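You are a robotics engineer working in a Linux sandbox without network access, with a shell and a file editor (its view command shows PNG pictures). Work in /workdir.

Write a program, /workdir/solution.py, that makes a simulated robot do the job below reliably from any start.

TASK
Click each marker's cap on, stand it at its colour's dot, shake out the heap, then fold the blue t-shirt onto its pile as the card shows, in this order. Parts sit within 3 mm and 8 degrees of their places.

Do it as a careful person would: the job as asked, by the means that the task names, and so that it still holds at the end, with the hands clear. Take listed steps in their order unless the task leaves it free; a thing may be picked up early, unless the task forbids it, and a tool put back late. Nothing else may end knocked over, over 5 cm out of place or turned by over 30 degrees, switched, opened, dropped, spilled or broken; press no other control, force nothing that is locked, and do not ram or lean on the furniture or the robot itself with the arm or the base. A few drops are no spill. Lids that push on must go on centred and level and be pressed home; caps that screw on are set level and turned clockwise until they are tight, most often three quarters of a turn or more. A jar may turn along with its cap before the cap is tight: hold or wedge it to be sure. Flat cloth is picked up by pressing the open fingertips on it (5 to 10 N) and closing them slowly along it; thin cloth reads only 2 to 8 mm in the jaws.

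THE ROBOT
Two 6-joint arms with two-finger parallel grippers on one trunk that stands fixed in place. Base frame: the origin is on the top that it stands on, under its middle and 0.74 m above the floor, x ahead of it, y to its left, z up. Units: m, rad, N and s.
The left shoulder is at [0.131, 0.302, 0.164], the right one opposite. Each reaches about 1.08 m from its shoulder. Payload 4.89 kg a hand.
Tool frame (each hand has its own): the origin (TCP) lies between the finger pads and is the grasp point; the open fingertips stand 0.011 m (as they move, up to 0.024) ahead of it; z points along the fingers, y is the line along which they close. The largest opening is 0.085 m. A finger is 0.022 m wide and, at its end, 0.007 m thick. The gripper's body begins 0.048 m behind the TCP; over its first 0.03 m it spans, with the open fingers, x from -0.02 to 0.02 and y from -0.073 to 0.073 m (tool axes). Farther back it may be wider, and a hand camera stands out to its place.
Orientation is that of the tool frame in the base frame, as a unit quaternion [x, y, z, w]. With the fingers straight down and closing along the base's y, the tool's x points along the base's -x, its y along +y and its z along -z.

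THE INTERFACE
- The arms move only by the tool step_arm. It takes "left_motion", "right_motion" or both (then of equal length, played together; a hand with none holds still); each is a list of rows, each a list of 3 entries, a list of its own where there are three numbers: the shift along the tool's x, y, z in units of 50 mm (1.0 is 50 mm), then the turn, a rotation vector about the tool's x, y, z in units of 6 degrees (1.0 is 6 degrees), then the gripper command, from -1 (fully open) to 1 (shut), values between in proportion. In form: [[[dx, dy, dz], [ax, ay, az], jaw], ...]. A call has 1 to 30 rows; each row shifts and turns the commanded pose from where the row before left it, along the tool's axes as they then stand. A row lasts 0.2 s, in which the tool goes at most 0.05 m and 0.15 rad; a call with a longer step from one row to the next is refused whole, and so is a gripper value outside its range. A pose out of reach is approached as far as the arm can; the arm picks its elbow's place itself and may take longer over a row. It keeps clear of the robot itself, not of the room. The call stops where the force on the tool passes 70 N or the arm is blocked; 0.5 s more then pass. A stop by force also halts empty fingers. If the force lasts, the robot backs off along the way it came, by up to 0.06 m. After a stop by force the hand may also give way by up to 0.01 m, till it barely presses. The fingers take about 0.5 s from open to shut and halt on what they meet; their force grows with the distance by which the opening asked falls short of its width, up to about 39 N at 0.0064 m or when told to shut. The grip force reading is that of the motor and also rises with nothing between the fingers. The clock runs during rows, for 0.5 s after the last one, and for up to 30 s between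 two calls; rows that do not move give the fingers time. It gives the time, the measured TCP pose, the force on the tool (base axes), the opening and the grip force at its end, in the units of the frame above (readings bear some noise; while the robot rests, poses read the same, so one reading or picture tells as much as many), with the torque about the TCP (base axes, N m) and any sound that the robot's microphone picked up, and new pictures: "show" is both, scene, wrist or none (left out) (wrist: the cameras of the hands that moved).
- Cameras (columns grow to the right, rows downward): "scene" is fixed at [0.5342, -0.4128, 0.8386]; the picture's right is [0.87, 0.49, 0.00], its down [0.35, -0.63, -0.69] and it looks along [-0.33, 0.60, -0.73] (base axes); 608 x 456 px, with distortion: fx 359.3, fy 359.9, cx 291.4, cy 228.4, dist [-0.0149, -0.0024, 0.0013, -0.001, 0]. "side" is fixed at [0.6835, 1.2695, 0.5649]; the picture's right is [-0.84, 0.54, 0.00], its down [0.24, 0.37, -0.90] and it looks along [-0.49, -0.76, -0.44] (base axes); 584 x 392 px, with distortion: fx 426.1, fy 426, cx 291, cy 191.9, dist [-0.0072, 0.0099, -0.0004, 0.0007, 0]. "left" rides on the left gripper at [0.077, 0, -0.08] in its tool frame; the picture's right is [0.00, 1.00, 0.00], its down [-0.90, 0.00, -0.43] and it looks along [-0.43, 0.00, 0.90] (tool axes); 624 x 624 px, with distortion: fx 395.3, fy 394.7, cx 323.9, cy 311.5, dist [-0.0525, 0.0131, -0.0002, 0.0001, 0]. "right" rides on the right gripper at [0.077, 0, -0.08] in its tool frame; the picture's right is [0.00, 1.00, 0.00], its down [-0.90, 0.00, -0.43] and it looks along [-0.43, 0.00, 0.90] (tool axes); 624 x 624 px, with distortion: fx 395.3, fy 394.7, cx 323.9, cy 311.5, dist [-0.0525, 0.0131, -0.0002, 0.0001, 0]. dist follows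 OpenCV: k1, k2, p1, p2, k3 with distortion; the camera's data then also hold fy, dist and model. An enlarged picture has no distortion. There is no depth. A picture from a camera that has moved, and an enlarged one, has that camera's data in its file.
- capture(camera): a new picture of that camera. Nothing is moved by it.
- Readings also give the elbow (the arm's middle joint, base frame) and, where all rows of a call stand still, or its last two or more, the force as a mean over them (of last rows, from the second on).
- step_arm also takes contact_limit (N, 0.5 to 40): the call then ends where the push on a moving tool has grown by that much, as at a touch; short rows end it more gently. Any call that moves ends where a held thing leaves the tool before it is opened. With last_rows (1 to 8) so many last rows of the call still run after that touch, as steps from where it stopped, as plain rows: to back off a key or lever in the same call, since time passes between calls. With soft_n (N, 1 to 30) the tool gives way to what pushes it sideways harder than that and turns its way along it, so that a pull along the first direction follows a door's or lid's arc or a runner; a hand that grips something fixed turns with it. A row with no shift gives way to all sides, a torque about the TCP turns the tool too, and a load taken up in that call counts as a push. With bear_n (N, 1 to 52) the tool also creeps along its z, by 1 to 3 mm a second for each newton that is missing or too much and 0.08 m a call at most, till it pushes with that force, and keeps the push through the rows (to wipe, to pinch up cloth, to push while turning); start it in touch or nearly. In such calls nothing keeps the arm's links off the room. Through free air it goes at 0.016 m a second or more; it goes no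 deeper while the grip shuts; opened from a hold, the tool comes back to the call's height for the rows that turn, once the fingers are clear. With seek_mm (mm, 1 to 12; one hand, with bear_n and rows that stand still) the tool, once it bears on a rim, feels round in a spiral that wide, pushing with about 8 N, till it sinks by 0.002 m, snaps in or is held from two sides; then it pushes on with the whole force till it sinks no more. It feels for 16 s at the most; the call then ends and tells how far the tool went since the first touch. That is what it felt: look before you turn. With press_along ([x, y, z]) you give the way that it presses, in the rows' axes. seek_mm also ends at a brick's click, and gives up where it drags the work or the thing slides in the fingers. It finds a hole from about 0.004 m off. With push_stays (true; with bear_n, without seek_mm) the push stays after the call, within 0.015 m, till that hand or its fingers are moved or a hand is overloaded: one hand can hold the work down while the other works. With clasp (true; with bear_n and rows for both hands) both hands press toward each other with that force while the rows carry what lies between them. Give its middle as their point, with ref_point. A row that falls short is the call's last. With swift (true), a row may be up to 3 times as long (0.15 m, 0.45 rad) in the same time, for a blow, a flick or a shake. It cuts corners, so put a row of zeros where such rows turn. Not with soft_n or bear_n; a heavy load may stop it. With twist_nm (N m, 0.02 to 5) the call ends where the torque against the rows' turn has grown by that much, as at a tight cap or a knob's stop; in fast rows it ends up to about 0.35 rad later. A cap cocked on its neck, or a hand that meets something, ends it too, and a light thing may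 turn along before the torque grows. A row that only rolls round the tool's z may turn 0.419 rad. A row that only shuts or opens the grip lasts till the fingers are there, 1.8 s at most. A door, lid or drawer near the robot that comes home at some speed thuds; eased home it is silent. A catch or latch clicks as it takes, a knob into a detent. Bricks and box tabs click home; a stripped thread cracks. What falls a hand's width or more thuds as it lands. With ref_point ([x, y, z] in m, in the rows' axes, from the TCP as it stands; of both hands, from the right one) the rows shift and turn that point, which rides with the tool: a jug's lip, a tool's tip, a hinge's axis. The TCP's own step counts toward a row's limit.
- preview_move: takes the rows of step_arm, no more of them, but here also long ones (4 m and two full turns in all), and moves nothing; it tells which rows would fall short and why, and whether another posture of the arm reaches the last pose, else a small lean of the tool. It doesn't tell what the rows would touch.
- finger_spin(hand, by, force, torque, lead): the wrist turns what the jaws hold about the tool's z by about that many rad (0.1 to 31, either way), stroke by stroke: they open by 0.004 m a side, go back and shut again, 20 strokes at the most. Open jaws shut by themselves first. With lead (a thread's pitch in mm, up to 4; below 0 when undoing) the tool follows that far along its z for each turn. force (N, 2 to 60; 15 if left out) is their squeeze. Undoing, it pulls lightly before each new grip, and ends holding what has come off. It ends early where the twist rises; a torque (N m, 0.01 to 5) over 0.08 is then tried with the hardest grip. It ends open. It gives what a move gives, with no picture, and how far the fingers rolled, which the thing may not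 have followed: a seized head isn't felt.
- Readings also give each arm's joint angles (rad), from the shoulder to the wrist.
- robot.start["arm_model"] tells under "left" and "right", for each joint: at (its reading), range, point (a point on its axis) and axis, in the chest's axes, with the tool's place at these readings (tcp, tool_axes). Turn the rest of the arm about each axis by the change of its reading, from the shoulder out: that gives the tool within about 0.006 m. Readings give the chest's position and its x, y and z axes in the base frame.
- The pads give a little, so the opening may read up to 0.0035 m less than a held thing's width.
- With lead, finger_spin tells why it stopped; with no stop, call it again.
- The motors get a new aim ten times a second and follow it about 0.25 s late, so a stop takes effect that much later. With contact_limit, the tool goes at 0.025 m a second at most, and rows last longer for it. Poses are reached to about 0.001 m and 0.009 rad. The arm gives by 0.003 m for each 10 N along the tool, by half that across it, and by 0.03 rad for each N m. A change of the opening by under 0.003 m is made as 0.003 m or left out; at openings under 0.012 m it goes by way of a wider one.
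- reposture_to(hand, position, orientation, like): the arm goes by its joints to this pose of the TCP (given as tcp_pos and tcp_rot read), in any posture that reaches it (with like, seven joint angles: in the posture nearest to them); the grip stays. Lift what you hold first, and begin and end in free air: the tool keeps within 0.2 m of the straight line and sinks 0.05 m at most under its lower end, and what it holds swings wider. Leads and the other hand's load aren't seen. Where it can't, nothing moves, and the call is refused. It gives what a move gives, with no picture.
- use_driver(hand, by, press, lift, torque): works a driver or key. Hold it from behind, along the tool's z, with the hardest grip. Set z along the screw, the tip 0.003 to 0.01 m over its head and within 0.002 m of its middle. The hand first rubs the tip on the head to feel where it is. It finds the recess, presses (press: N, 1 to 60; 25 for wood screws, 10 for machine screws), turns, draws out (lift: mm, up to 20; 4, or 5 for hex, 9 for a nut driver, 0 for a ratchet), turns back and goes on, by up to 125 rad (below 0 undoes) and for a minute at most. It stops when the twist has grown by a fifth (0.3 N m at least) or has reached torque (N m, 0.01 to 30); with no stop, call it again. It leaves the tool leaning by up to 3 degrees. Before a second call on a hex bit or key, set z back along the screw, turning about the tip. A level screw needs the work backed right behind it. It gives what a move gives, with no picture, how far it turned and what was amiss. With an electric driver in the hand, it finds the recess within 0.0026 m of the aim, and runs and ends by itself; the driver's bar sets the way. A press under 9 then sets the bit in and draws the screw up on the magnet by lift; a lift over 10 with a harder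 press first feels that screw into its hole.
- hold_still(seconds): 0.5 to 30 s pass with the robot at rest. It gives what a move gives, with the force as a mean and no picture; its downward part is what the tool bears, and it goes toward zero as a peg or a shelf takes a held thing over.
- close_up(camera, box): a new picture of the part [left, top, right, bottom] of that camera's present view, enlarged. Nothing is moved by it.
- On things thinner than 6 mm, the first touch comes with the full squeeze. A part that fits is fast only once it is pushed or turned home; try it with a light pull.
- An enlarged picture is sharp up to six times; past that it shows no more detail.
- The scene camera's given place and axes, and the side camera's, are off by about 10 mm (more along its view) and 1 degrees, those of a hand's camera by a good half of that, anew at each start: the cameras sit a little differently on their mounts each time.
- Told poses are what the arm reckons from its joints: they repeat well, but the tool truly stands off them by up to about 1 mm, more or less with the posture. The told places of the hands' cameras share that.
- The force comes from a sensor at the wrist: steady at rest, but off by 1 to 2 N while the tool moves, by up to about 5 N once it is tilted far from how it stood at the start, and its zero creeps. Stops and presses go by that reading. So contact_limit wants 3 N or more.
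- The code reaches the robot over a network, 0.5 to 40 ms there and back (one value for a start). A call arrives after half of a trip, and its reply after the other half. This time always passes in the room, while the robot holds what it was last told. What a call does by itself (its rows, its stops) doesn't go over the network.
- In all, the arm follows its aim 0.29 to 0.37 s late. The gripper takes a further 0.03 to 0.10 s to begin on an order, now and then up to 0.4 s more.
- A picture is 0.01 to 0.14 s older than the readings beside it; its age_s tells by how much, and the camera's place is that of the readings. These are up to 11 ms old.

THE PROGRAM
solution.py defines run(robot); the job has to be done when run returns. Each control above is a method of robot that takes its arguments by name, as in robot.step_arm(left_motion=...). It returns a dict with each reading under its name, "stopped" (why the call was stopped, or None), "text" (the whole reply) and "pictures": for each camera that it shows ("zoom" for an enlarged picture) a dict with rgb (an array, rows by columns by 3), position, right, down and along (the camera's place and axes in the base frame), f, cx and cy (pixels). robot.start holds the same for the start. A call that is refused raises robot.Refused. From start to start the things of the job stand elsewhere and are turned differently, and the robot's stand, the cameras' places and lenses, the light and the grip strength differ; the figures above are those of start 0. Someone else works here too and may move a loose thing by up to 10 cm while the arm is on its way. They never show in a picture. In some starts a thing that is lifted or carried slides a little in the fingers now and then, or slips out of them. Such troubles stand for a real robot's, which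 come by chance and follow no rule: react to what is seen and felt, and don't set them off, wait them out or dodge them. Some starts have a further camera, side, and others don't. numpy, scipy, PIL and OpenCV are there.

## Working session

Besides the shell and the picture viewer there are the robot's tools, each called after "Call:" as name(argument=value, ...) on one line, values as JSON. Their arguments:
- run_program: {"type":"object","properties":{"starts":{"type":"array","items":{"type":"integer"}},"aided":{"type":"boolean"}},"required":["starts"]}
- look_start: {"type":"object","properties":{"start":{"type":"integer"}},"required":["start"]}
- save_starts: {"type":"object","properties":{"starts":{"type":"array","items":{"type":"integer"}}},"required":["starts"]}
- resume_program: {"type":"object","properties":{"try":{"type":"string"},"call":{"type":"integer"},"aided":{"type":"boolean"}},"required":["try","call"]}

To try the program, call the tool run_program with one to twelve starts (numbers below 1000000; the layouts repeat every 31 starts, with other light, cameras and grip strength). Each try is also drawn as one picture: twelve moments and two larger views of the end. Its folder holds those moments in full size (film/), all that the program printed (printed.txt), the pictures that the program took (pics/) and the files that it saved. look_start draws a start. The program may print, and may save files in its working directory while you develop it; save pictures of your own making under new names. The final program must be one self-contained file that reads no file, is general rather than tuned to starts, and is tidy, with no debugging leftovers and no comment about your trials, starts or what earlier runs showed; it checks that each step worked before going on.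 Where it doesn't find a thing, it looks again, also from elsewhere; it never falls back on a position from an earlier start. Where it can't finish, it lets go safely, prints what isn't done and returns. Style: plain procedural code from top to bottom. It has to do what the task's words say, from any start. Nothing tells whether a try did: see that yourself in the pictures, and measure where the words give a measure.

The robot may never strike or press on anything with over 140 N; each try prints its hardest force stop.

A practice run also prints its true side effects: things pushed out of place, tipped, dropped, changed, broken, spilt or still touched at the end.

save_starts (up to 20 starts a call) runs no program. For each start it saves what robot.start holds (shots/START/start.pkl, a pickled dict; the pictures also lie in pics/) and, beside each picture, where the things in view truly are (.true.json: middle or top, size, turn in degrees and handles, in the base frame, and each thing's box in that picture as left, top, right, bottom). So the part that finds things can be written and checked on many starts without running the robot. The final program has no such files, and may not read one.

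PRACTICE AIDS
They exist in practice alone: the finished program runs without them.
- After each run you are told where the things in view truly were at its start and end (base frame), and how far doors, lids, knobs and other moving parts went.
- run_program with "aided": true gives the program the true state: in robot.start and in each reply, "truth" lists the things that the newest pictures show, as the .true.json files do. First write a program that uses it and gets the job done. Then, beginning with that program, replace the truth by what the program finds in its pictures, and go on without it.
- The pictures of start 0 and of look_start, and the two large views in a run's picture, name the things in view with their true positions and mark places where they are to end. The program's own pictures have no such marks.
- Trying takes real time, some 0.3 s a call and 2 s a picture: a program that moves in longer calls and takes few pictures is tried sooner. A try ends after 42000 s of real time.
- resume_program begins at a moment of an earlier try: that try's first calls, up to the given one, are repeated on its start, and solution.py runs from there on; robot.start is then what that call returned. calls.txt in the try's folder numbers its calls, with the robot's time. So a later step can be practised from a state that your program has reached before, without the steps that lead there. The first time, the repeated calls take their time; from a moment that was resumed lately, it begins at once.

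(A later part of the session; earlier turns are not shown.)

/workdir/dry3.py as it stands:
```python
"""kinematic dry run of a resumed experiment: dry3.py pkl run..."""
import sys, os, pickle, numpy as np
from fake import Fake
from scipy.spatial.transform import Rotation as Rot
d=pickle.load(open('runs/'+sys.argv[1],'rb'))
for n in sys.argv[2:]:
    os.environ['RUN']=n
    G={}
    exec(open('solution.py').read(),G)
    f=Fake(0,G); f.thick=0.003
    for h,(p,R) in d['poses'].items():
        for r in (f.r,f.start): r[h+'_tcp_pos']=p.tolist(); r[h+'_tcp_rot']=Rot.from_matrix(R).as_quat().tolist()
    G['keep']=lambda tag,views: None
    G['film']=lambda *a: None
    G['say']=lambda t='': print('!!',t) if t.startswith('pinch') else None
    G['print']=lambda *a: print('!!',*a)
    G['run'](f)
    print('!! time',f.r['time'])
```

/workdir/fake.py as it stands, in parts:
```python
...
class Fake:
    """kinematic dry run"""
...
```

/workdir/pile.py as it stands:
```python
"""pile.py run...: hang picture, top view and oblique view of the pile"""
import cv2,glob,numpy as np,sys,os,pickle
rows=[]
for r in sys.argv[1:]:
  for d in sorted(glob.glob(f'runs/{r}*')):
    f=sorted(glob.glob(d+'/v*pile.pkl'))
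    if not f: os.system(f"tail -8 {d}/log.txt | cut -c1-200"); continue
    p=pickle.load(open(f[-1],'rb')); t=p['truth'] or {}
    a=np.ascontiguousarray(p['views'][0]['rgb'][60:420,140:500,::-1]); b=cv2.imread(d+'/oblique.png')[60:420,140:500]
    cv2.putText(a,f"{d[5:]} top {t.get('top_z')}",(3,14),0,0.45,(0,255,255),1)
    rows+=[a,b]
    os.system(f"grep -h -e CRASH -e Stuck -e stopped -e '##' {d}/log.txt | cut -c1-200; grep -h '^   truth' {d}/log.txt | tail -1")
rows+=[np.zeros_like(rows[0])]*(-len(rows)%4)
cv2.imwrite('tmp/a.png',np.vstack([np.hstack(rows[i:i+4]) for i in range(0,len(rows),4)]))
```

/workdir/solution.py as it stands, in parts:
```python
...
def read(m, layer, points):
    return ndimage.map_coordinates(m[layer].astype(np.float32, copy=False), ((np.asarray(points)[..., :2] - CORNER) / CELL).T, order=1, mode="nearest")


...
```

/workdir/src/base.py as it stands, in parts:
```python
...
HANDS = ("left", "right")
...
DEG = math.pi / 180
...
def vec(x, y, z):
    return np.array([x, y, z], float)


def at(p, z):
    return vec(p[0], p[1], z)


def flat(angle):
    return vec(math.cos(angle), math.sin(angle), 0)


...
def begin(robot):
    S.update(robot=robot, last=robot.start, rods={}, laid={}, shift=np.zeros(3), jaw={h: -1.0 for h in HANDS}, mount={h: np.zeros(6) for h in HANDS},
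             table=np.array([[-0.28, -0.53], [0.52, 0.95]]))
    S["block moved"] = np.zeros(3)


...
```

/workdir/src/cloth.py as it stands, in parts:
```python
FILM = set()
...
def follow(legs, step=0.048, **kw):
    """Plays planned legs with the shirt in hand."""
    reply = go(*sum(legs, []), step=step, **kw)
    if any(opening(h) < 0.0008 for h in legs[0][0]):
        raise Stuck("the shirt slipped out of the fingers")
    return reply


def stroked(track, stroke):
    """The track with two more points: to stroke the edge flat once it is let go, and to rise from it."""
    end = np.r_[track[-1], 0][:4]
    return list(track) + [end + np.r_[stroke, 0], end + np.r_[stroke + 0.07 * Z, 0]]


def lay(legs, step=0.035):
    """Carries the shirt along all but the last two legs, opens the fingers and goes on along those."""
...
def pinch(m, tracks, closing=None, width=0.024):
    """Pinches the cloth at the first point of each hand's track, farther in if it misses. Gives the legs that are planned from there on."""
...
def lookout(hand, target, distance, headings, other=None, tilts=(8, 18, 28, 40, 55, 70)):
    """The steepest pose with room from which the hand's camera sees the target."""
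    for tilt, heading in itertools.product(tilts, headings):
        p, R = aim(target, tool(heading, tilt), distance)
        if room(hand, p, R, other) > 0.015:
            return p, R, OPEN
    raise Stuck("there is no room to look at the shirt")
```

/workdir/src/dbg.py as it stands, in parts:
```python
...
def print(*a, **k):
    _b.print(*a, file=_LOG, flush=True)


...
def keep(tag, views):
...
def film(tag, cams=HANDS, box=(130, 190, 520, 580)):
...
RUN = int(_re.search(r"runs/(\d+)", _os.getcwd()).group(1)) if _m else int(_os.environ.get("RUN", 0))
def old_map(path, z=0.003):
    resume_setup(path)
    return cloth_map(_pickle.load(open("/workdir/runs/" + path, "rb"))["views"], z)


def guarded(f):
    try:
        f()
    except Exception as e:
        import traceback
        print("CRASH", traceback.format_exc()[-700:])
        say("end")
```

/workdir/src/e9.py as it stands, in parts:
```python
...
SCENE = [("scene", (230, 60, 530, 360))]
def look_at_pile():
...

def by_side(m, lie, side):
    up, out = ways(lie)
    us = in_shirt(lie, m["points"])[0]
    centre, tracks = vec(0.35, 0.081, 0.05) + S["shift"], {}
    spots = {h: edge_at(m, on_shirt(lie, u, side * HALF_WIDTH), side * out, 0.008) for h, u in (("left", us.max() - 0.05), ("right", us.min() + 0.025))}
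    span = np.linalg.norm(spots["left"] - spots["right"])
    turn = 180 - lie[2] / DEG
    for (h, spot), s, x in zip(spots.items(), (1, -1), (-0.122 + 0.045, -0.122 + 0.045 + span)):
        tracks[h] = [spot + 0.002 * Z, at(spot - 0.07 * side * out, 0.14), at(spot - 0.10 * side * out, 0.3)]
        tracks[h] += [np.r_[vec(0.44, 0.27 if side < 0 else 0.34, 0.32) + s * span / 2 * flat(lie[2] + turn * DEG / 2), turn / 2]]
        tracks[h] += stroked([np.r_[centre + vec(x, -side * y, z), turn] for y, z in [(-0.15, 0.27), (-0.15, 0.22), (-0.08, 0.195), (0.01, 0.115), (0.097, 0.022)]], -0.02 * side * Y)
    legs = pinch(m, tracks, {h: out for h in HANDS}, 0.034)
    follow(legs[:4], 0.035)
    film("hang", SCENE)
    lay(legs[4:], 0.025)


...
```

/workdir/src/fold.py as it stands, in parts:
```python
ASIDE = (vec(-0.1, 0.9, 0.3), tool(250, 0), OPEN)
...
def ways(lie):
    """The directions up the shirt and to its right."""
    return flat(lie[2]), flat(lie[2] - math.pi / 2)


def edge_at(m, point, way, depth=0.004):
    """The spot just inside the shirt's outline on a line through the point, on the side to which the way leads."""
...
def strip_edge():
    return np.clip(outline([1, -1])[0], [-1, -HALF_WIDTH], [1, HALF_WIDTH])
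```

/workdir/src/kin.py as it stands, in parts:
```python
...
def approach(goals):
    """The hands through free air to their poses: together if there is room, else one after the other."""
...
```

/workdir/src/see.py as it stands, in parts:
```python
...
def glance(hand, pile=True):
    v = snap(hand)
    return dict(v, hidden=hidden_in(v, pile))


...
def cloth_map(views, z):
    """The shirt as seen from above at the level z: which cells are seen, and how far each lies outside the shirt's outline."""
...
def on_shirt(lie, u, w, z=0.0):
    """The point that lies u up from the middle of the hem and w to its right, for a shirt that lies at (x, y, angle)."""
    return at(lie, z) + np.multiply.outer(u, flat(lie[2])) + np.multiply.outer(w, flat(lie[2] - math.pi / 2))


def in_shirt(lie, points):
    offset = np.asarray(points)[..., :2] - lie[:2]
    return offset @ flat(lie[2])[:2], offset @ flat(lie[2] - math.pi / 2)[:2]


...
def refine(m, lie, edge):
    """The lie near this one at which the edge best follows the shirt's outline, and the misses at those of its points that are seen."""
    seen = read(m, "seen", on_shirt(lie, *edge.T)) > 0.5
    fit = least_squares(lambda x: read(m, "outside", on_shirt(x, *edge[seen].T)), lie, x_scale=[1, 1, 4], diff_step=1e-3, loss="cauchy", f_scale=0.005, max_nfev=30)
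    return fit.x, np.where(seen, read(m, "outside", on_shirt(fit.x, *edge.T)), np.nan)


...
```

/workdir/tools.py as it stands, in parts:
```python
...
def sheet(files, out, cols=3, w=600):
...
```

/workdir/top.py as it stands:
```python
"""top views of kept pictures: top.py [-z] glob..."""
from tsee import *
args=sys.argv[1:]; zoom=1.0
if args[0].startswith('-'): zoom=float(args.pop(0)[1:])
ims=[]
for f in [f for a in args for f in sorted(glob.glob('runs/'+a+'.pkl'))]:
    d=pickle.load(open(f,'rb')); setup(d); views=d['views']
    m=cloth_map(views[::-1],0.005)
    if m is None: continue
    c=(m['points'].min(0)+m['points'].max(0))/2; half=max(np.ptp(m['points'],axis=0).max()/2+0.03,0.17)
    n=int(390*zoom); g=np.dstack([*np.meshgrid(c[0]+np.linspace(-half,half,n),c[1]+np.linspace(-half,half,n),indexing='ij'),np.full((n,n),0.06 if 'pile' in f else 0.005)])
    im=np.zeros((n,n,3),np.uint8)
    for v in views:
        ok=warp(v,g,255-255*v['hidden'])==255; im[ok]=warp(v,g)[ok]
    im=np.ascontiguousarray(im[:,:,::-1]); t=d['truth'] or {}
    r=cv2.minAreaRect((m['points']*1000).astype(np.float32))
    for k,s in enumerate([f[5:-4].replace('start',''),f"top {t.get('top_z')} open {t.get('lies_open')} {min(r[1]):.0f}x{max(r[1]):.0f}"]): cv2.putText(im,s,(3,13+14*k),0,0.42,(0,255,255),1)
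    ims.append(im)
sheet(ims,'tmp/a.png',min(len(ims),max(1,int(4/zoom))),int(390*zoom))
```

```bash
cd /workdir && grep -h "pinch\|pressed" runs/039*/log.txt runs/04[01]_start2/log.txt | cut -c1-220; python pile.py 039 040; cat > both2.py <<'E'
import cv2,numpy as np,sys,glob
a=[cv2.imread('/workdir/tmp/a.png')]+[cv2.imread(f) for r in sys.argv[1:] for f in sorted(glob.glob(f'/workdir/runs/{r}*/sheet.png'))]
w=max(x.shape[1] for x in a); cv2.imwrite('/workdir/tmp/a.png',np.vstack([np.pad(x,((0,0),(0,w-x.shape[1]),(0,0))) for x in a]))
E
python both2.py 039
```

```text
[pressed] t=250.1 wall=21 | l [0.32, 0.485, 0.026] F[-2.7, -0.2, 11.1] w0.0407 | r [0.501, 0.495, 0.029] F[-0.6, -0.5, 5.7] w0.0407
[pinch left [0.32  0.485 0.006] [185.  -0.] right [0.503 0.496 0.004] [225. -30.] cost 11] t=251.8 wall=43 | l [0.32, 0.485, 0.029] F[0.2, 0.1, 4.2] w0.0030 | r [0.501, 0.495, 0.03] F[1.5, 0.5, 8.7] w0.0044
[pressed] t=254.8 wall=22 | l [0.299, 0.462, 0.028] F[-0.2, 0.3, 4.6] w0.0344 | r [0.318, 0.288, 0.031] F[0.5, -1.0, 11.5] w0.0352
[pinch left [0.301 0.459 0.004] [115.  15.] right [0.319 0.284 0.007] [275. -15.] cost 7] t=256.1 wall=38 | l [0.299, 0.463, 0.029] F[1.7, -0.7, 5.7] w0.0041 | r [0.318, 0.288, 0.032] F[3.1, -0.2, 17.4] w0.0063
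[pressed] t=246.3 wall=17 | l [0.518, 0.478, 0.029] F[-1.8, -0.1, 10.6] w0.0348 | r [0.543, 0.304, 0.031] F[-0.9, -2.1, 11.4] w0.0340
[pinch left [0.517 0.478 0.005] [95.  0.] right [0.541 0.304 0.007] [255.  -0.] cost 7] t=248.3 wall=46 | l [0.517, 0.478, 0.029] F[-1.9, -0.2, 16.9] w0.0033 | r [0.541, 0.304, 0.03] F[-3.7, 1.6, 18.0] w0.0000
[pressed] t=249.8 wall=67 | l [0.517, 0.478, 0.029] F[-1.8, 0.0, 17.5] w0.0033 | r [0.539, 0.304, 0.023] F[-1.7, -0.3, 14.6] w0.0414
[pinch right [0.54  0.305 0.002] [255.   0.] cost 7] t=251.2 wall=86 | l [0.517, 0.478, 0.029] F[-1.7, 0.1, 17.5] w0.0033 | r [0.54, 0.305, 0.026] F[3.3, -2.9, 13.4] w0.0000
[pressed] t=252.7 wall=107 | l [0.517, 0.478, 0.029] F[-1.7, -0.2, 17.5] w0.0033 | r [0.529, 0.308, 0.024] F[-1.3, -3.1, 12.7] w0.0466
[pinch right [0.53  0.309 0.002] [255.  -0.] cost 7] t=254.0 wall=125 | l [0.517, 0.478, 0.029] F[-1.6, 0.0, 17.4] w0.0033 | r [0.53, 0.309, 0.026] F[-3.1, 0.6, 11.1] w0.0000
    legs = pinch(m, tracks, {h: out for h in HANDS}, 0.034)
  File "solution.py", line 1088, in pinch
   truth pile {'corners': [[0.514, 0.19, 0.063], [0.272, 0.236, 0.034], [0.27, 0.042, 0.078], [0.475, 0.01, 0.056]], 'top_z': 0.102, 'own_corners': [[0.276, 0.222, 0.049], [0.305, 0.111, 0.077], [0.338, 0.156, 0.067], [0.425, 0.122, 0.067]], 'lies_open': 0.3, 'neck': [0.389, 0.023, 0.087]}
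   truth pile {'corners': [[0.51, 0.033, 0.067], [0.507, 0.238, 0.068], [0.292, 0.241, 0.025], [0.29, 0.026, 0.066]], 'top_z': 0.094, 'own_corners': [[0.294, 0.239, 0.035], [0.344, 0.11, 0.059], [0.342, 0.142, 0.052], [0.406, 0.117, 0.068]], 'lies_open': 0.31, 'neck': [0.296, 0.157, 0.054]}
```

View /workdir/tmp/a.png

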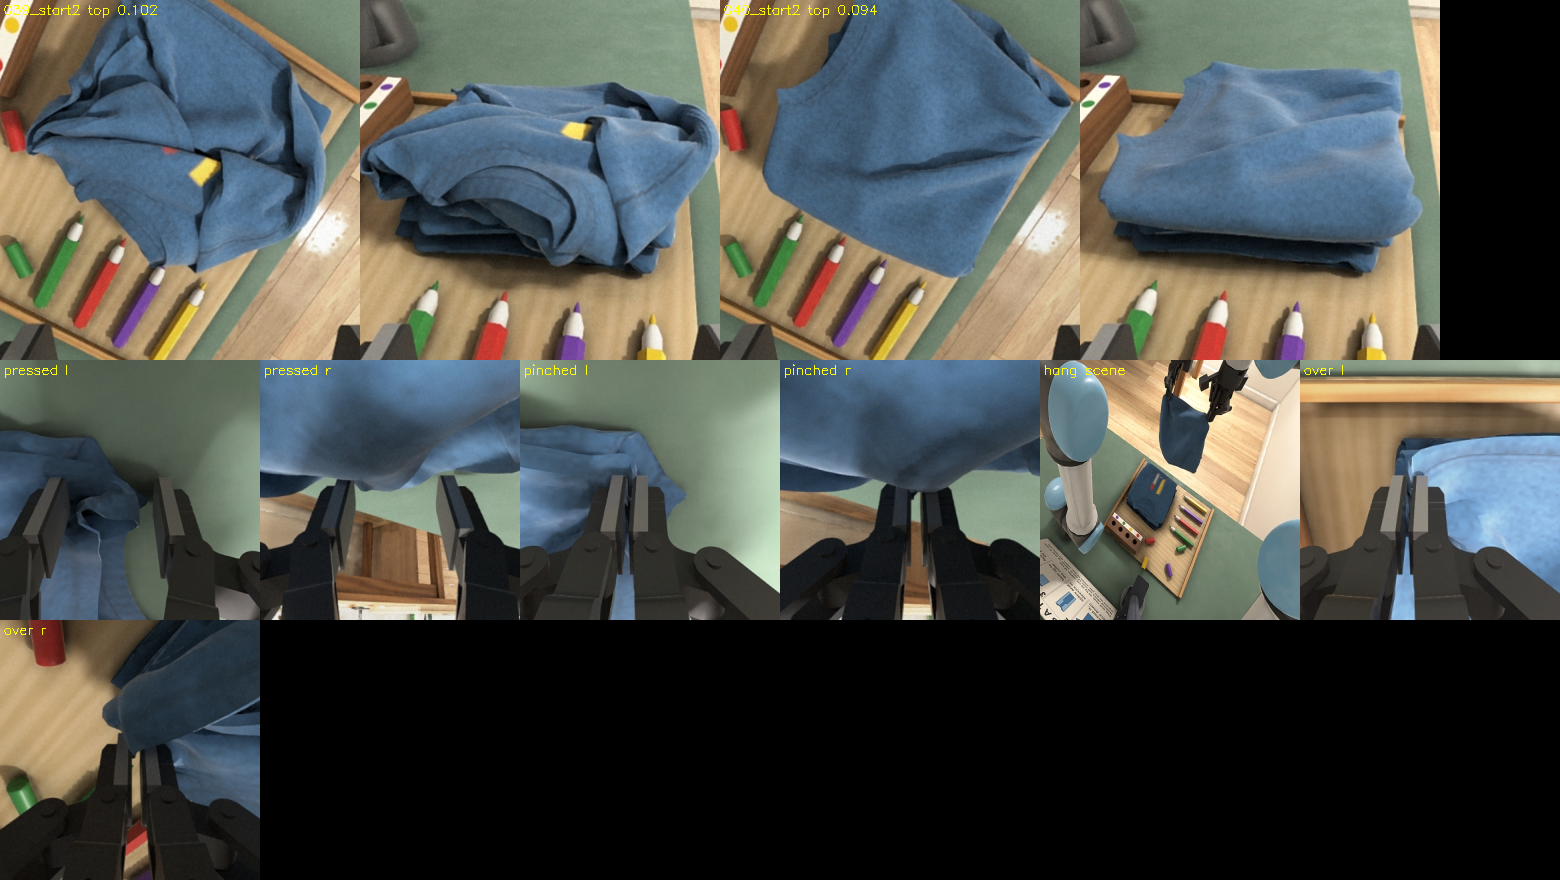

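```bash
cd /workdir && ls runs/040_start2/pics runs/040_start2/film; python - <<'E'
import cv2,glob,numpy as np
fs=sorted(glob.glob('runs/040_start2/pics/*zoom*.png'))+sorted(glob.glob('runs/033_start2/pics/*zoom*.png'))
print(fs,[cv2.imread(f).shape for f in fs])
ims=[cv2.resize(cv2.imread(f),(600,600)) for f in fs]
cv2.imwrite('tmp/a.png',np.hstack(ims))
E
```

```text
runs/040_start2/film:
00_237s.png
01_237s.png
02_253s.png
03_253s.png
04_253s.png
05_269s.png
06_269s.png
07_283s.png
08_283s.png
09_283s.png
10_288s.png
11_288s.png

runs/040_start2/pics:
146_right.json
146_right.png
155_zoom.json
155_zoom.png
163_right.json
163_right.png
165_right.json
165_right.png
['runs/040_start2/pics/155_zoom.png', 'runs/033_start2/pics/156_zoom.png'] [(454, 608, 3), (454, 608, 3)]
```

View /workdir/tmp/a.png

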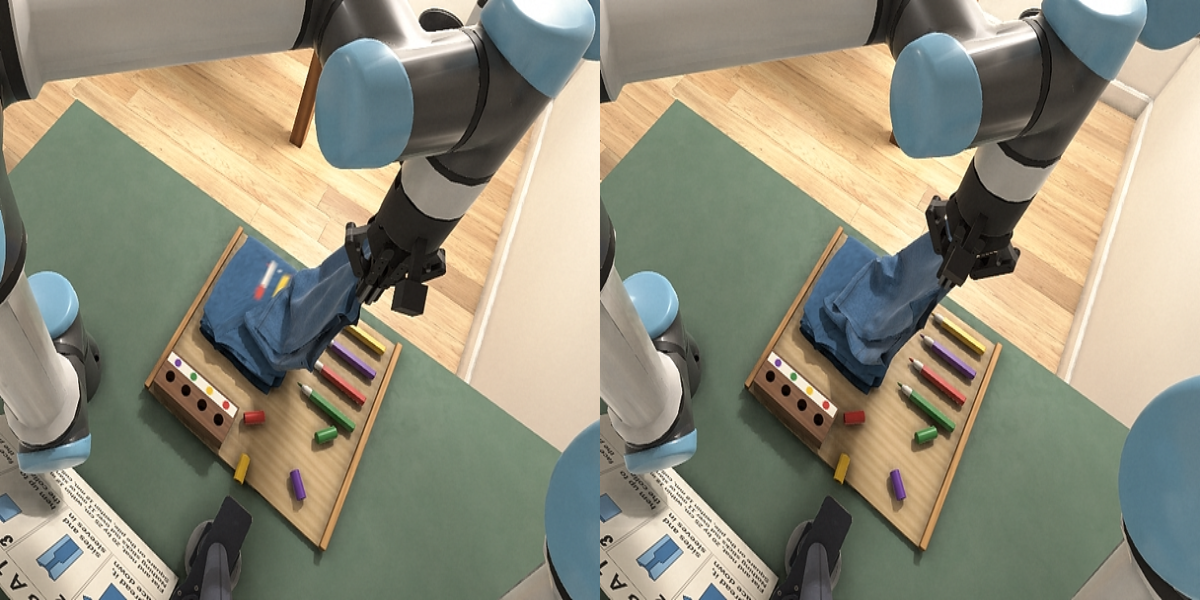

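```bash
cd /workdir && cat > reach3.py <<'E'
import sys, os, numpy as np
from fake import Fake
np.set_printoptions(precision=3,suppress=True,linewidth=200)
for n in (0,4):
    os.environ['START']=str(n)
    G={}
    exec(open('solution.py').read(),G)
    f=Fake(n,G); G['print']=lambda *a: None
    G['begin'](f); G['park']=lambda h: None
    G['quick_setup'](); G['pretend_slid']()
    S=G['S']; print('layout',n,S['shift'])
    for hand,xs,ys in [('left',(0.2,0.24,0.28,0.32),np.array([0.26,0.3,0.36,0.42,0.48,0.54])),('right',(0.40,0.44,0.48,0.51),np.array([0.40,0.44,0.48,0.52,0.56]))]:
      print(hand,xs)
      for y in ys:
        row=[]
        for x in xs:
            o=G['options'](hand,np.array([x,y,0.005]),G['LEANS'])
            ok=o['free']>0.010
            if not ok.any(): row.append('   --   '); continue
            l=o['lean'][ok]; k=np.abs(l[:,1])==np.abs(l[:,1]).min()
            row.append(f"t{np.abs(l[:,1]).min():.0f} "+','.join(str(int(a)) for a in sorted(set(l[k][:,0]%180))))
        print(f'  y {y:.2f}',row)
E
python reach3.py
```

```text
layout 0 [0. 0. 0.]
left (0.2, 0.24, 0.28, 0.32)
  y 0.26 ['t15 20,80,100,120,140', 't15 0,20,40,60,80,100,120,140,160', 't0 0,20,40,60,80,100,120,140,160', 't0 0,20,40,60,80,100,120,140,160']
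  y 0.30 ['t15 140,160', 't15 20,40,100,120,140,160', 't15 0,20,40,60,80,100,120,140,160', 't0 0,20,40,60,80,100,120,140,160']
  y 0.36 ['t30 0,120,140,160', 't15 0,140,160', 't15 0,20,40,60,100,120,140,160', 't0 0,20,40,60,80,100,120,140,160']
  y 0.42 ['t30 0,20,140,160', 't15 0,20', 't15 0,20,60,80,120,140,160', 't0 0,20,40,60,80,100,120,140,160']
  y 0.48 ['t30 0,20,40,160', 't15 0,20,40', 't15 0,20,40,80,100,140,160', 't0 0,20,40,60,80,100,120,140,160']
  y 0.54 ['t15 40,60', 't15 0,20,40,100,160', 't15 0,20,40,60,80,100,120,140,160', 't0 0,20,40,60,80,100,120,140,160']
right (0.4, 0.44, 0.48, 0.51)
  y 0.40 ['t0 0,20,40,60,80,100,120,140,160', 't0 0,20,40,60,80,100,120,140,160', 't15 0,20,40,60,80,100,120,140', 't15 0,20,40,60,80,100,120']
  y 0.44 ['t15 60,80,100,120,140', 't15 20,40,60,80,100,120', 't15 40,60,80', 't30 20,40,60,80,100,120']
  y 0.48 ['t15 60,80', 't30 60,80,100,120', 't30 40,60,80,100', 't30 40,60,80']
  y 0.52 ['t30 80,100', 't30 60,80', 't45 80,100', 't45 40,80']
  y 0.56 ['t45 80,100', 't45 80', '   --   ', '   --   ']
layout 4 [0.  0.1 0. ]
left (0.2, 0.24, 0.28, 0.32)
  y 0.26 ['t15 20,80,100,120,140', 't15 0,20,40,60,80,100,120,140,160', 't0 0,20,40,60,80,100,120,140,160', 't0 0,20,40,60,80,100,120,140,160']
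  y 0.30 ['t15 140,160', 't15 20,40,100,120,140,160', 't15 0,20,40,60,80,100,120,140,160', 't0 0,20,40,60,80,100,120,140,160']
  y 0.36 ['t30 0,120,140', 't15 0,140,160', 't15 0,20,40,60,100,120,140,160', 't0 0,20,40,60,80,100,120,140,160']
  y 0.42 ['t30 0,20,140,160', 't15 0,20', 't15 0,20,60,80,120,140,160', 't0 0,20,40,60,80,100,120,140,160']
  y 0.48 ['t30 0,20,40,160', 't15 0,20,40', 't15 0,20,40,80,100,140,160', 't0 0,20,40,60,80,100,120,140,160']
  y 0.54 ['t15 40,60', 't15 0,20,40,100,160', 't15 0,20,40,60,80,100,120,140,160', 't0 0,20,40,60,80,100,120,140,160']
right (0.4, 0.44, 0.48, 0.51)
  y 0.40 ['t0 0,20,40,60,80,100,120,140,160', 't0 0,20,40,60,80,100,120,140,160', 't15 0,20,40,60,80,100,120,140', 't15 0,20,40,60,80,100,120']
  y 0.44 ['t15 60,80,100,120,140', 't15 20,40,60,80,100,120', 't15 40,60,80', 't30 20,40,60,80,100,120']
  y 0.48 ['t15 60,80', 't30 60,80,100,120', 't30 40,60,80,100', 't30 40,60,80']
  y 0.52 ['t30 80,100', 't30 60,80', 't45 80,100', 't45 40,80']
  y 0.56 ['t45 80,100', 't45 80', '   --   ', '   --   ']
```

```bash
cd /workdir && python - <<'E'
s=open('src/e9.py').read()
head=s[s.index('SCENE ='):s.index('def by_side')]
open('src/f1.py','w').write('''

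VARS = {42: dict(src="023_start2/v01_after.pkl", film=HANDS, squeeze=0.0), 43: dict(src="024_start2/v01_after.pkl", film=(), squeeze=0.0)}
'''+head+'''
def end_corners(m, lie, sign, depth=0.004, inset=0.015):
    """Spots near the two corners of an end of the strip: the inner one, then the outer one."""
    us, ws = in_shirt(lie, m["points"])
    end = sign * (sign * us).max()
    band = ws[np.abs(us - (end - sign * 0.05)) < 0.005]
    return [edge_at(m, on_shirt(lie, end - sign * 0.02, w), sign * ways(lie)[0], depth) for w in (band.min() + inset, band.max() - inset)]


def drag(m, lie):
    up = ways(lie)[0]
    spots = dict(zip(("right", "left"), end_corners(m, lie, -1)))
    mid, span = (spots["left"] + spots["right"]) / 2, np.linalg.norm(spots["left"] - spots["right"])
    centre = vec(0.35, 0.081, 0.05) + S["shift"]
    tracks = {h: [spots[h], at(spots[h] - 0.03 * up, 0.08)] + stroked([centre + vec(s * span / 2, y, z) for y, z in [(0, 0.06), (-0.085, 0.012)]], -0.01 * Y) for h, s in (("left", 1), ("right", -1))}
    lay(pinch(m, tracks, {h: up for h in HANDS}))


def by_shoulders(m, lie):
    up, out = ways(lie)
    inner, outer = end_corners(m, lie, 1, 0.010, 0.010)
    spots = {"right": inner, "left": outer}
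    span, mid = np.linalg.norm(outer - inner) - V["squeeze"], (inner + outer) / 2
    print(spots, span)
    centre, first = vec(0.35, 0.081, 0.05) + S["shift"], lie[2] / DEG - 90
    def both(c, angle):
        return {h: np.r_[c + s * span / 2 * flat(angle * DEG), angle - first] for h, s in (("left", 1), ("right", -1))}
    path = [both(at(mid - 0.06 * up, 0.18), first), both(at(mid - 0.3 * up, 0.5), first), both(at(centre, 0.56), 45)]
    path += [both(centre + vec(x, 0, z), 90) for x, z in [(-0.125, 0.5), (-0.125, 0.465), (-0.085, 0.43), (0.115, 0.235), (0.0, 0.125), (-0.10, 0.02)]]
    tracks = {h: [spots[h]] + stroked([p[h] for p in path], -0.02 * X) for h in HANDS}
    legs = pinch(m, tracks, {"right": out, "left": out}, 0.03)
    follow(legs[:4], 0.035)
    film("hang", SCENE)
    follow(legs[4:7], 0.025)
    film("turn", SCENE)
    lay(legs[7:], 0.025)


def run(robot):
    global V
    begin(robot)
    V = VARS[RUN]
    def job():
        m = old_map(V["src"], 0.005)
        lie, miss = refine(m, np.array([0.43, 0.32, 1.57]), strip_edge())
        drag(m, lie)
        approach({"left": ASIDE, "right": lookout("right", vec(0.42, 0.42, 0), 0.42, (100, 120, 80, 140), ASIDE)})
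        views = [glance("right")]
        keep("dragged", views)
        m = cloth_map(views, 0.005) if _LOG else dict(m, points=m["points"] - [0.02, 0.27], outside=np.roll(m["outside"], (-10, -135), (0, 1)))
        FILM.update(V.get("film", ()))
        by_shoulders(m, np.array([0.41, 0.05, 1.55]))
        look_at_pile()
    guarded(job)
''')
E
./mk.sh base.py kin.py cam.py dbg.py rods.py markers.py cloth.py see.py fold.py f1.py; python dry3.py 023_start2/v01_after.pkl 42; python dry3.py 024_start2/v01_after.pkl 43
```

```text
!! pinch left [0.525 0.316 0.001] [180.  30.] right [0.377 0.334 0.001] [180.  -0.] cost 5
!! {'right': array([0.349, 0.536, 0.   ]), 'left': array([0.504, 0.51 , 0.   ])} 0.15789561937695873
!! pinch left [0.504 0.51  0.001] [ 49. -15.] right [0.349 0.536 0.001] [289. -30.] cost 14
!! time 75.2
!! pinch left [0.481 0.335 0.001] [178.  15.] right [0.338 0.314 0.001] [198. -15.] cost 6
!! {'right': array([0.326, 0.489, 0.   ]), 'left': array([0.484, 0.488, 0.   ])} 0.15822368879656876
!! pinch left [0.485 0.488 0.001] [ 69. -15.] right [0.326 0.489 0.001] [109.  45.] cost 16
!! time 67.4
```

Call:
resume_program(try="023_start2", call=86, aided=true)

```text
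start 2: the program ran to its end; ended at 260 s after 34 calls; force stops 0; side effects: none; picture: runs/042_start2/film.png
truly, at the start (base frame, m): red marker middle [0.39, -0.071, 0.017], turned 105.0 degrees; yellow marker middle [0.5, -0.071, 0.017], turned 105.0 degrees; green marker middle [0.335, -0.071, 0.017], turned 105.0 degrees; purple marker middle [0.445, -0.071, 0.017], turned 105.0 degrees; red marker cap middle [0.225, 0.04, 0.019], turned -49.0 degrees; yellow marker cap middle [0.143, 0.018, 0.019], turned 164.0 degrees; green marker cap middle [0.289, -0.096, 0.019], turned 138.0 degrees; purple marker cap middle [0.189, -0.084, 0.019], turned 59.0 degrees; blue t-shirt middle [0.11, 1.012, -0.005], its own corners (two of the hem, then the upper outer ends) [[0.102, 0.932, -0.038], [0.088, 1.009, -0.039], [0.21, 1.023, -0.039], [0.034, 0.956, -0.037]], the middle of its top edge [0.168, 1.102, -0.038], 17% lying open; folded blue t-shirt middle [0.4, 0.131, 0.04], turned 91.0 degrees; folded blue t-shirt middle [0.392, 0.126, 0.019], turned 89.0 degrees; class board middle [0.335, 0.048, 0.011], turned 90.0 degrees; marker block middle [0.177, 0.158, 0.029], turned 90.0 degrees
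truly, at the end (base frame, m): red marker middle [0.39, -0.071, 0.017], turned 104.0 degrees; yellow marker middle [0.5, -0.071, 0.017], turned 104.0 degrees; green marker middle [0.335, -0.071, 0.017], turned 104.0 degrees; purple marker middle [0.445, -0.071, 0.017], turned 104.0 degrees; red marker cap middle [0.227, 0.041, 0.019], turned 41.0 degrees; yellow marker cap middle [0.143, 0.021, 0.018], turned 102.0 degrees; green marker cap middle [0.29, -0.094, 0.019], turned 50.0 degrees; purple marker cap middle [0.188, -0.082, 0.019], turned 138.0 degrees; blue t-shirt middle [0.429, 0.124, 0.064], its own corners (two of the hem, then the upper outer ends) [[0.317, 0.174, 0.058], [0.344, 0.091, 0.058], [0.5, 0.048, 0.067], [0.458, 0.241, 0.01]], the middle of its top edge [0.309, 0.113, 0.052], 30% lying open; class board middle [0.335, 0.048, 0.011], turned 90.0 degrees; folded blue t-shirt middle [0.4, 0.131, 0.04], turned 91.0 degrees; folded blue t-shirt middle [0.392, 0.126, 0.019], turned 89.0 degrees; marker block middle [0.177, 0.158, 0.029], turned 90.0 degrees
```

Call:
resume_program(try="024_start2", call=86, aided=true)

```text
start 2: the program ran to its end; ended at 263 s after 28 calls; force stops 0; side effects: none; picture: runs/043_start2/film.png
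truly, at the start (base frame, m): red marker middle [0.39, -0.071, 0.017], turned 105.0 degrees; yellow marker middle [0.5, -0.071, 0.017], turned 105.0 degrees; green marker middle [0.335, -0.071, 0.017], turned 105.0 degrees; purple marker middle [0.445, -0.071, 0.017], turned 105.0 degrees; red marker cap middle [0.225, 0.04, 0.019], turned -49.0 degrees; yellow marker cap middle [0.143, 0.018, 0.019], turned 164.0 degrees; green marker cap middle [0.289, -0.096, 0.019], turned 138.0 degrees; purple marker cap middle [0.189, -0.084, 0.019], turned 59.0 degrees; blue t-shirt middle [0.11, 1.012, -0.005], its own corners (two of the hem, then the upper outer ends) [[0.102, 0.932, -0.038], [0.088, 1.009, -0.039], [0.21, 1.023, -0.039], [0.034, 0.956, -0.037]], the middle of its top edge [0.168, 1.102, -0.038], 17% lying open; folded blue t-shirt middle [0.4, 0.131, 0.04], turned 91.0 degrees; folded blue t-shirt middle [0.392, 0.126, 0.019], turned 89.0 degrees; class board middle [0.335, 0.048, 0.011], turned 90.0 degrees; marker block middle [0.177, 0.158, 0.029], turned 90.0 degrees
truly, at the end (base frame, m): red marker middle [0.39, -0.071, 0.017], turned 104.0 degrees; yellow marker middle [0.5, -0.071, 0.017], turned 104.0 degrees; green marker middle [0.335, -0.071, 0.017], turned 104.0 degrees; purple marker middle [0.445, -0.071, 0.017], turned 104.0 degrees; red marker cap middle [0.227, 0.041, 0.019], turned 41.0 degrees; yellow marker cap middle [0.143, 0.021, 0.018], turned 102.0 degrees; green marker cap middle [0.29, -0.094, 0.019], turned 50.0 degrees; purple marker cap middle [0.188, -0.082, 0.019], turned 138.0 degrees; blue t-shirt middle [0.425, 0.149, 0.064], its own corners (two of the hem, then the upper outer ends) [[0.337, 0.229, 0.052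], [0.359, 0.111, 0.054], [0.437, 0.03, 0.034], [0.468, 0.206, 0.07]], the middle of its top edge [0.294, 0.154, 0.052], 31% lying open; class board middle [0.335, 0.048, 0.011], turned 90.0 degrees; folded blue t-shirt middle [0.4, 0.131, 0.04], turned 91.0 degrees; folded blue t-shirt middle [0.392, 0.126, 0.019], turned 89.0 degrees; marker block middle [0.177, 0.158, 0.029], turned 90.0 degrees
```

```bash
cd /workdir && grep -h "pinch\|span\|^{" runs/04[23]_start2/log.txt | cut -c1-220; python top.py -0.92 '042*/v01*' '043*/v01*'; cp tmp/a.png tmp/b.png; python pile.py 042 043; python - <<'E'
import cv2,numpy as np,glob
z=[cv2.resize(cv2.imread(f),(480,360)) for f in sorted(glob.glob('/workdir/runs/04[23]_start2/pics/*zoom.png'))]
b=cv2.imread('/workdir/tmp/b.png')
a=[cv2.imread('/workdir/tmp/a.png'),np.hstack([cv2.resize(b,(720,360))]+[x[:,60:420] for x in z[:2]])]
w=max(x.shape[1] for x in a); cv2.imwrite('/workdir/tmp/a.png',np.vstack([np.pad(x,((0,0),(0,w-x.shape[1]),(0,0))) for x in a]))
E
```

```text
[pinch left [0.526 0.316 0.002] [180.  30.] right [0.378 0.336 0.004] [180.   0.] cost 5] t=196.3 wall=29 | l [0.529, 0.316, 0.028] F[1.1, 2.3, 11.6] w0.0022 | r [0.378, 0.336, 0.027] F[-0.1, 3.2, 13.1] w0.0015
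{'right': array([0.313, 0.516, 0.   ]), 'left': array([0.468, 0.489, 0.   ])} 0.15804438179964966
[pinch left [0.468 0.49  0.002] [ 49. -15.] right [0.314 0.516 0.002] [109.  45.] cost 17] t=226.8 wall=122 | l [0.465, 0.486, 0.027] F[-1.4, 2.0, 11.3] w0.0033 | r [0.317, 0.508, 0.026] F[-1.3, 0.8, 6.8] w0.0030
[pinch left [0.481 0.336 0.002] [178.  15.] right [0.337 0.314 0.002] [198. -15.] cost 6] t=195.1 wall=31 | l [0.477, 0.336, 0.028] F[-1.5, 1.8, 12.4] w0.0015 | r [0.342, 0.316, 0.028] F[-0.3, 0.5, 8.9] w0.0033
{'right': array([0.35 , 0.481, 0.   ]), 'left': array([0.506, 0.478, 0.   ])} 0.15621148043096392
[pinch left [0.506 0.479 0.003] [229.  15.] right [0.351 0.481 0.002] [289. -30.] cost 13] t=225.7 wall=117 | l [0.503, 0.476, 0.029] F[-1.4, 3.5, 16.9] w0.0037 | r [0.352, 0.479, 0.028] F[0.2, 1.0, 7.5] w0.0037
   truth pile {'corners': [[0.511, 0.013, 0.03], [0.471, 0.259, 0.023], [0.298, 0.22, 0.052], [0.302, 0.045, 0.068]], 'top_z': 0.1, 'own_corners': [[0.317, 0.174, 0.058], [0.344, 0.091, 0.058], [0.5, 0.048, 0.067], [0.458, 0.241, 0.01]], 'lies_open': 0.3, 'neck': [0.309, 0.113, 0.052]}
   truth pile {'corners': [[0.533, 0.029, 0.069], [0.509, 0.265, 0.056], [0.273, 0.208, 0.061], [0.302, 0.051, 0.051]], 'top_z': 0.099, 'own_corners': [[0.337, 0.229, 0.052], [0.359, 0.111, 0.054], [0.437, 0.03, 0.034], [0.468, 0.206, 0.07]], 'lies_open': 0.31, 'neck': [0.294, 0.154, 0.052]}
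```

View /workdir/tmp/a.png

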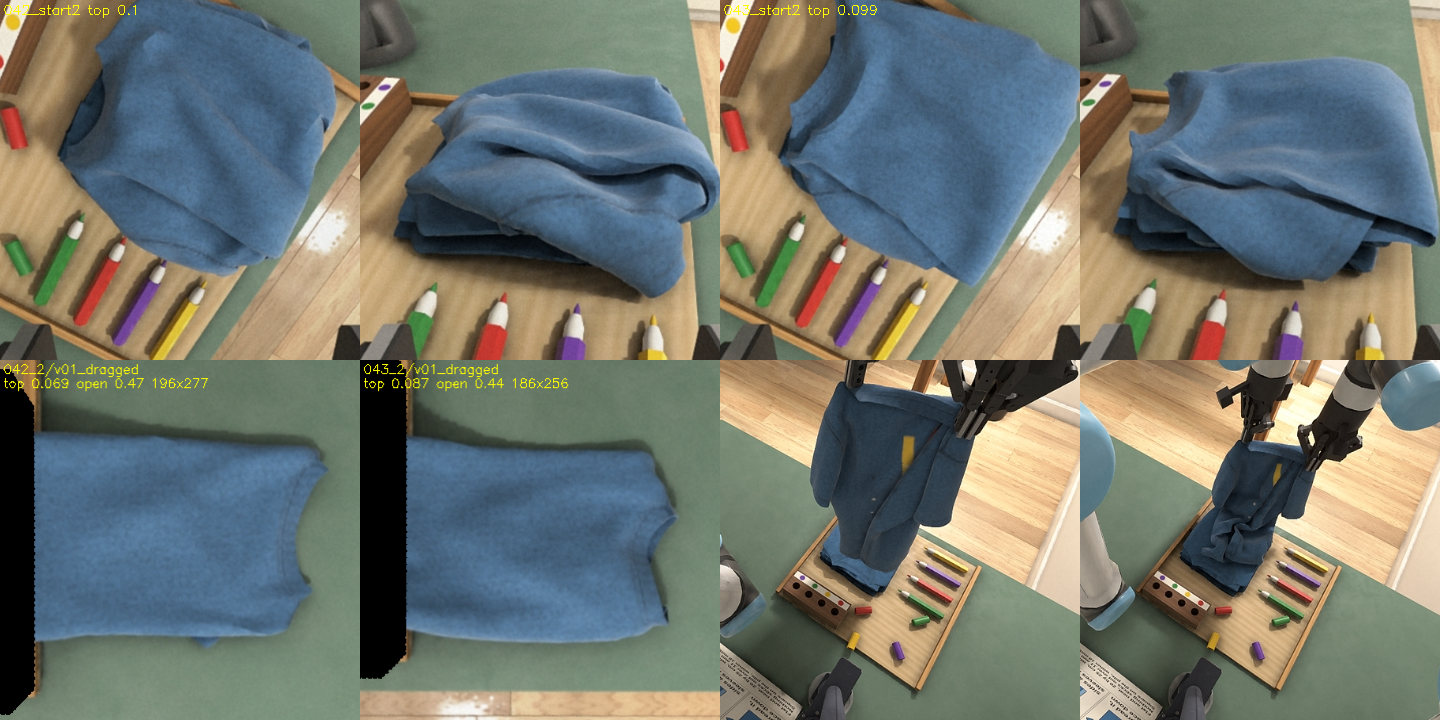

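```bash
cd /workdir && for r in 022_start0 022_start2; do echo $r; ls runs/$r/*.pkl; grep -n capture runs/$r/calls.txt | tr '\n' ';' | cut -c1-600; echo; grep -v "truth\|pressed" runs/$r/log.txt | cut -c1-230; done; python top.py -1.0 '022_start[02]/v0[45]*'
```

```text
022_start0
runs/022_start0/v01_heap.pkl
runs/022_start0/v02_hang.pkl
runs/022_start0/v03_tail.pkl
runs/022_start0/v04_diag.pkl
runs/022_start0/v05_flat.pkl
3:3 3.3 s capture;5:5 5.4 s capture;7:7 7.0 s capture;9:9 9.3 s capture;11:11 11.9 s capture;14:14 18.6 s capture;16:16 20.2 s capture;18:18 22.5 s capture;20:20 24.8 s capture;23:23 32.3 s capture;30:30 51.0 s capture;33:33 58.6 s capture;44:44 88.4 s capture;47:47 93.0 s capture;49:49 94.2 s capture;55:55 113.4 s capture;56:56 113.5 s capture;60:60 121.4 s capture;63:63 127.8 s capture;

[heap] t=32.3 wall=31 | l [0.057, 0.964, 0.232] F[0.3, 0.0, -0.4] w0.0851 | r [0.42, -0.059, 0.28] F[0.6, 0.0, 0.5] w0.0851
[pinch left [-0.039  0.905 -0.035] [271.  -0.] cost 0] t=38.5 wall=93 | l [-0.039, 0.905, -0.011] F[5.7, 1.1, 22.2] w0.0071 | r [0.42, -0.06, 0.28] F[0.4, -0.1, 0.4] w0.0851
[hang] t=51.0 wall=275 | l [0.354, 0.381, 0.676] F[0.0, 0.0, -1.0] w0.0069 | r [0.248, -0.01, 0.378] F[0.2, -0.7, 3.1] w0.0851
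hang length 0.4620000000000003
[tail] t=58.6 wall=411 | l [0.232, 0.685, 0.155] F[0.3, 0.2, 0.1] w0.0064 | r [0.377, 0.292, 0.245] F[0.4, 0.2, 0.4] w0.0851
[pinch right [0.445 0.349 0.002] [232.  -0.] cost 2] t=65.3 wall=544 | l [0.232, 0.685, 0.155] F[0.5, 0.2, -0.1] w0.0064 | r [0.445, 0.35, 0.026] F[-0.8, 2.7, 9.8] w0.0021
stopped: stopped in row 17 (left hand): the force on the tool changed by as much as was asked; the commanded pose now lies on the row's line, as far along as the tool got
span 0.479830008073363
[diag] t=88.4 wall=861 | l [0.308, 0.577, 0.531] F[-0.2, -0.1, 0.1] w0.0851 | r [0.341, 0.291, 0.035] F[-0.3, 0.0, 0.4] w0.0021
diag [0.17  0.277 1.544] 1 0.9444444444444444 0.0020399999999999997 goal [0.346 0.31  1.78 ] hem at (np.float64(0.018043986602927935), np.float64(0.1698451576253749))
[pinch left [0.441 0.618 0.003] [263.  -0.] cost 0] t=94.2 wall=902 | l [0.441, 0.618, 0.026] F[-2.5, 0.5, 15.6] w0.0021 | r [0.341, 0.291, 0.035] F[-0.4, 0.3, 0.4] w0.0021
stopped: stopped in row 30 (right hand): the force on the tool changed by as much as was asked; the commanded pose now lies on the row's line, as far along as the tool got
span 0.4291120932588141
[flat] t=127.8 wall=1111 | l [-0.099, 0.899, 0.297] F[-0.1, 0.2, -0.7] w0.0851 | r [0.32, 0.331, 0.39] F[0.4, 0.4, 0.7] w0.0849
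flat [0.269 0.288 1.644] 0.6157894736842106 0.0
022_start2
runs/022_start2/v01_heap.pkl
runs/022_start2/v02_hang.pkl
runs/022_start2/v03_tail.pkl
runs/022_start2/v04_diag.pkl
runs/022_start2/v05_flat.pkl
3:3 3.0 s capture;5:5 5.2 s capture;7:7 7.0 s capture;9:9 9.5 s capture;11:11 11.8 s capture;14:14 18.5 s capture;16:16 20.3 s capture;18:18 22.7 s capture;20:20 25.0 s capture;23:23 33.5 s capture;30:30 53.9 s capture;33:33 62.1 s capture;45:45 98.5 s capture;48:48 103.5 s capture;50:50 105.5 s capture;56:56 124.8 s capture;57:57 124.8 s capture;62:62 138.3 s capture;64:64 141.7 s capture;

[heap] t=33.4 wall=33 | l [0.11, 1.014, 0.233] F[0.3, 0.1, -0.6] w0.0851 | r [0.47, -0.01, 0.281] F[-1.0, -0.8, -0.6] w0.0851
[pinch left [ 0.032  1.038 -0.035] [236.  -0.] cost 1] t=38.8 wall=101 | l [0.032, 1.038, -0.012] F[4.0, -4.1, 22.8] w0.0044 | r [0.47, -0.01, 0.281] F[-0.8, -0.7, -0.4] w0.0851
[hang] t=53.9 wall=250 | l [0.398, 0.427, 0.673] F[0.2, 0.4, -1.0] w0.0022 | r [0.294, 0.036, 0.378] F[-1.7, 1.9, -0.3] w0.0851
hang length 0.5300000000000004
[tail] t=62.1 wall=343 | l [0.283, 0.735, 0.223] F[0.1, 0.1, -0.2] w0.0022 | r [0.392, 0.38, 0.258] F[0.0, -0.5, 0.2] w0.0851
[pinch right [0.414 0.353 0.004] [21.  0.] cost 4] t=75.2 wall=502 | l [0.283, 0.735, 0.223] F[0.0, 0.2, -0.3] w0.0022 | r [0.414, 0.353, 0.028] F[-0.3, 2.7, 14.3] w0.0022
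stopped: stopped in row 16 (left hand): the force on the tool changed by as much as was asked; the commanded pose now lies on the row's line, as far along as the tool got
span 0.5438855783756773
[diag] t=98.5 wall=764 | l [0.36, 0.629, 0.528] F[0.1, 0.8, -0.1] w0.0851 | r [0.404, 0.319, 0.035] F[0.3, -0.1, 0.7] w0.0022
diag [0.258 0.279 1.77 ] 1 0.9603174603174603 0.0019479999999999999 goal [0.398 0.34  1.85 ] hem at (np.float64(0.009728184218362673), np.float64(0.15140535705391905))
[pinch left [0.445 0.671 0.002] [278.  -0.] cost 0] t=105.5 wall=834 | l [0.445, 0.671, 0.026] F[-3.3, -0.2, 14.0] w0.0019 | r [0.404, 0.319, 0.035] F[0.4, -0.2, 0.8] w0.0022
stopped: stopped in row 30 (left hand): the force on the tool changed by as much as was asked; the commanded pose now lies on the row's line, as far along as the tool got
span 0.43174382066963435
[flat] t=141.6 wall=1010 | l [-0.1, 0.9, 0.3] F[0.1, 0.5, 0.2] w0.0851 | r [0.38, 0.314, 0.376] F[-1.2, 0.2, -0.4] w0.0851
flat [0.325 0.31  1.711] 0.6473684210526316 0.0
```

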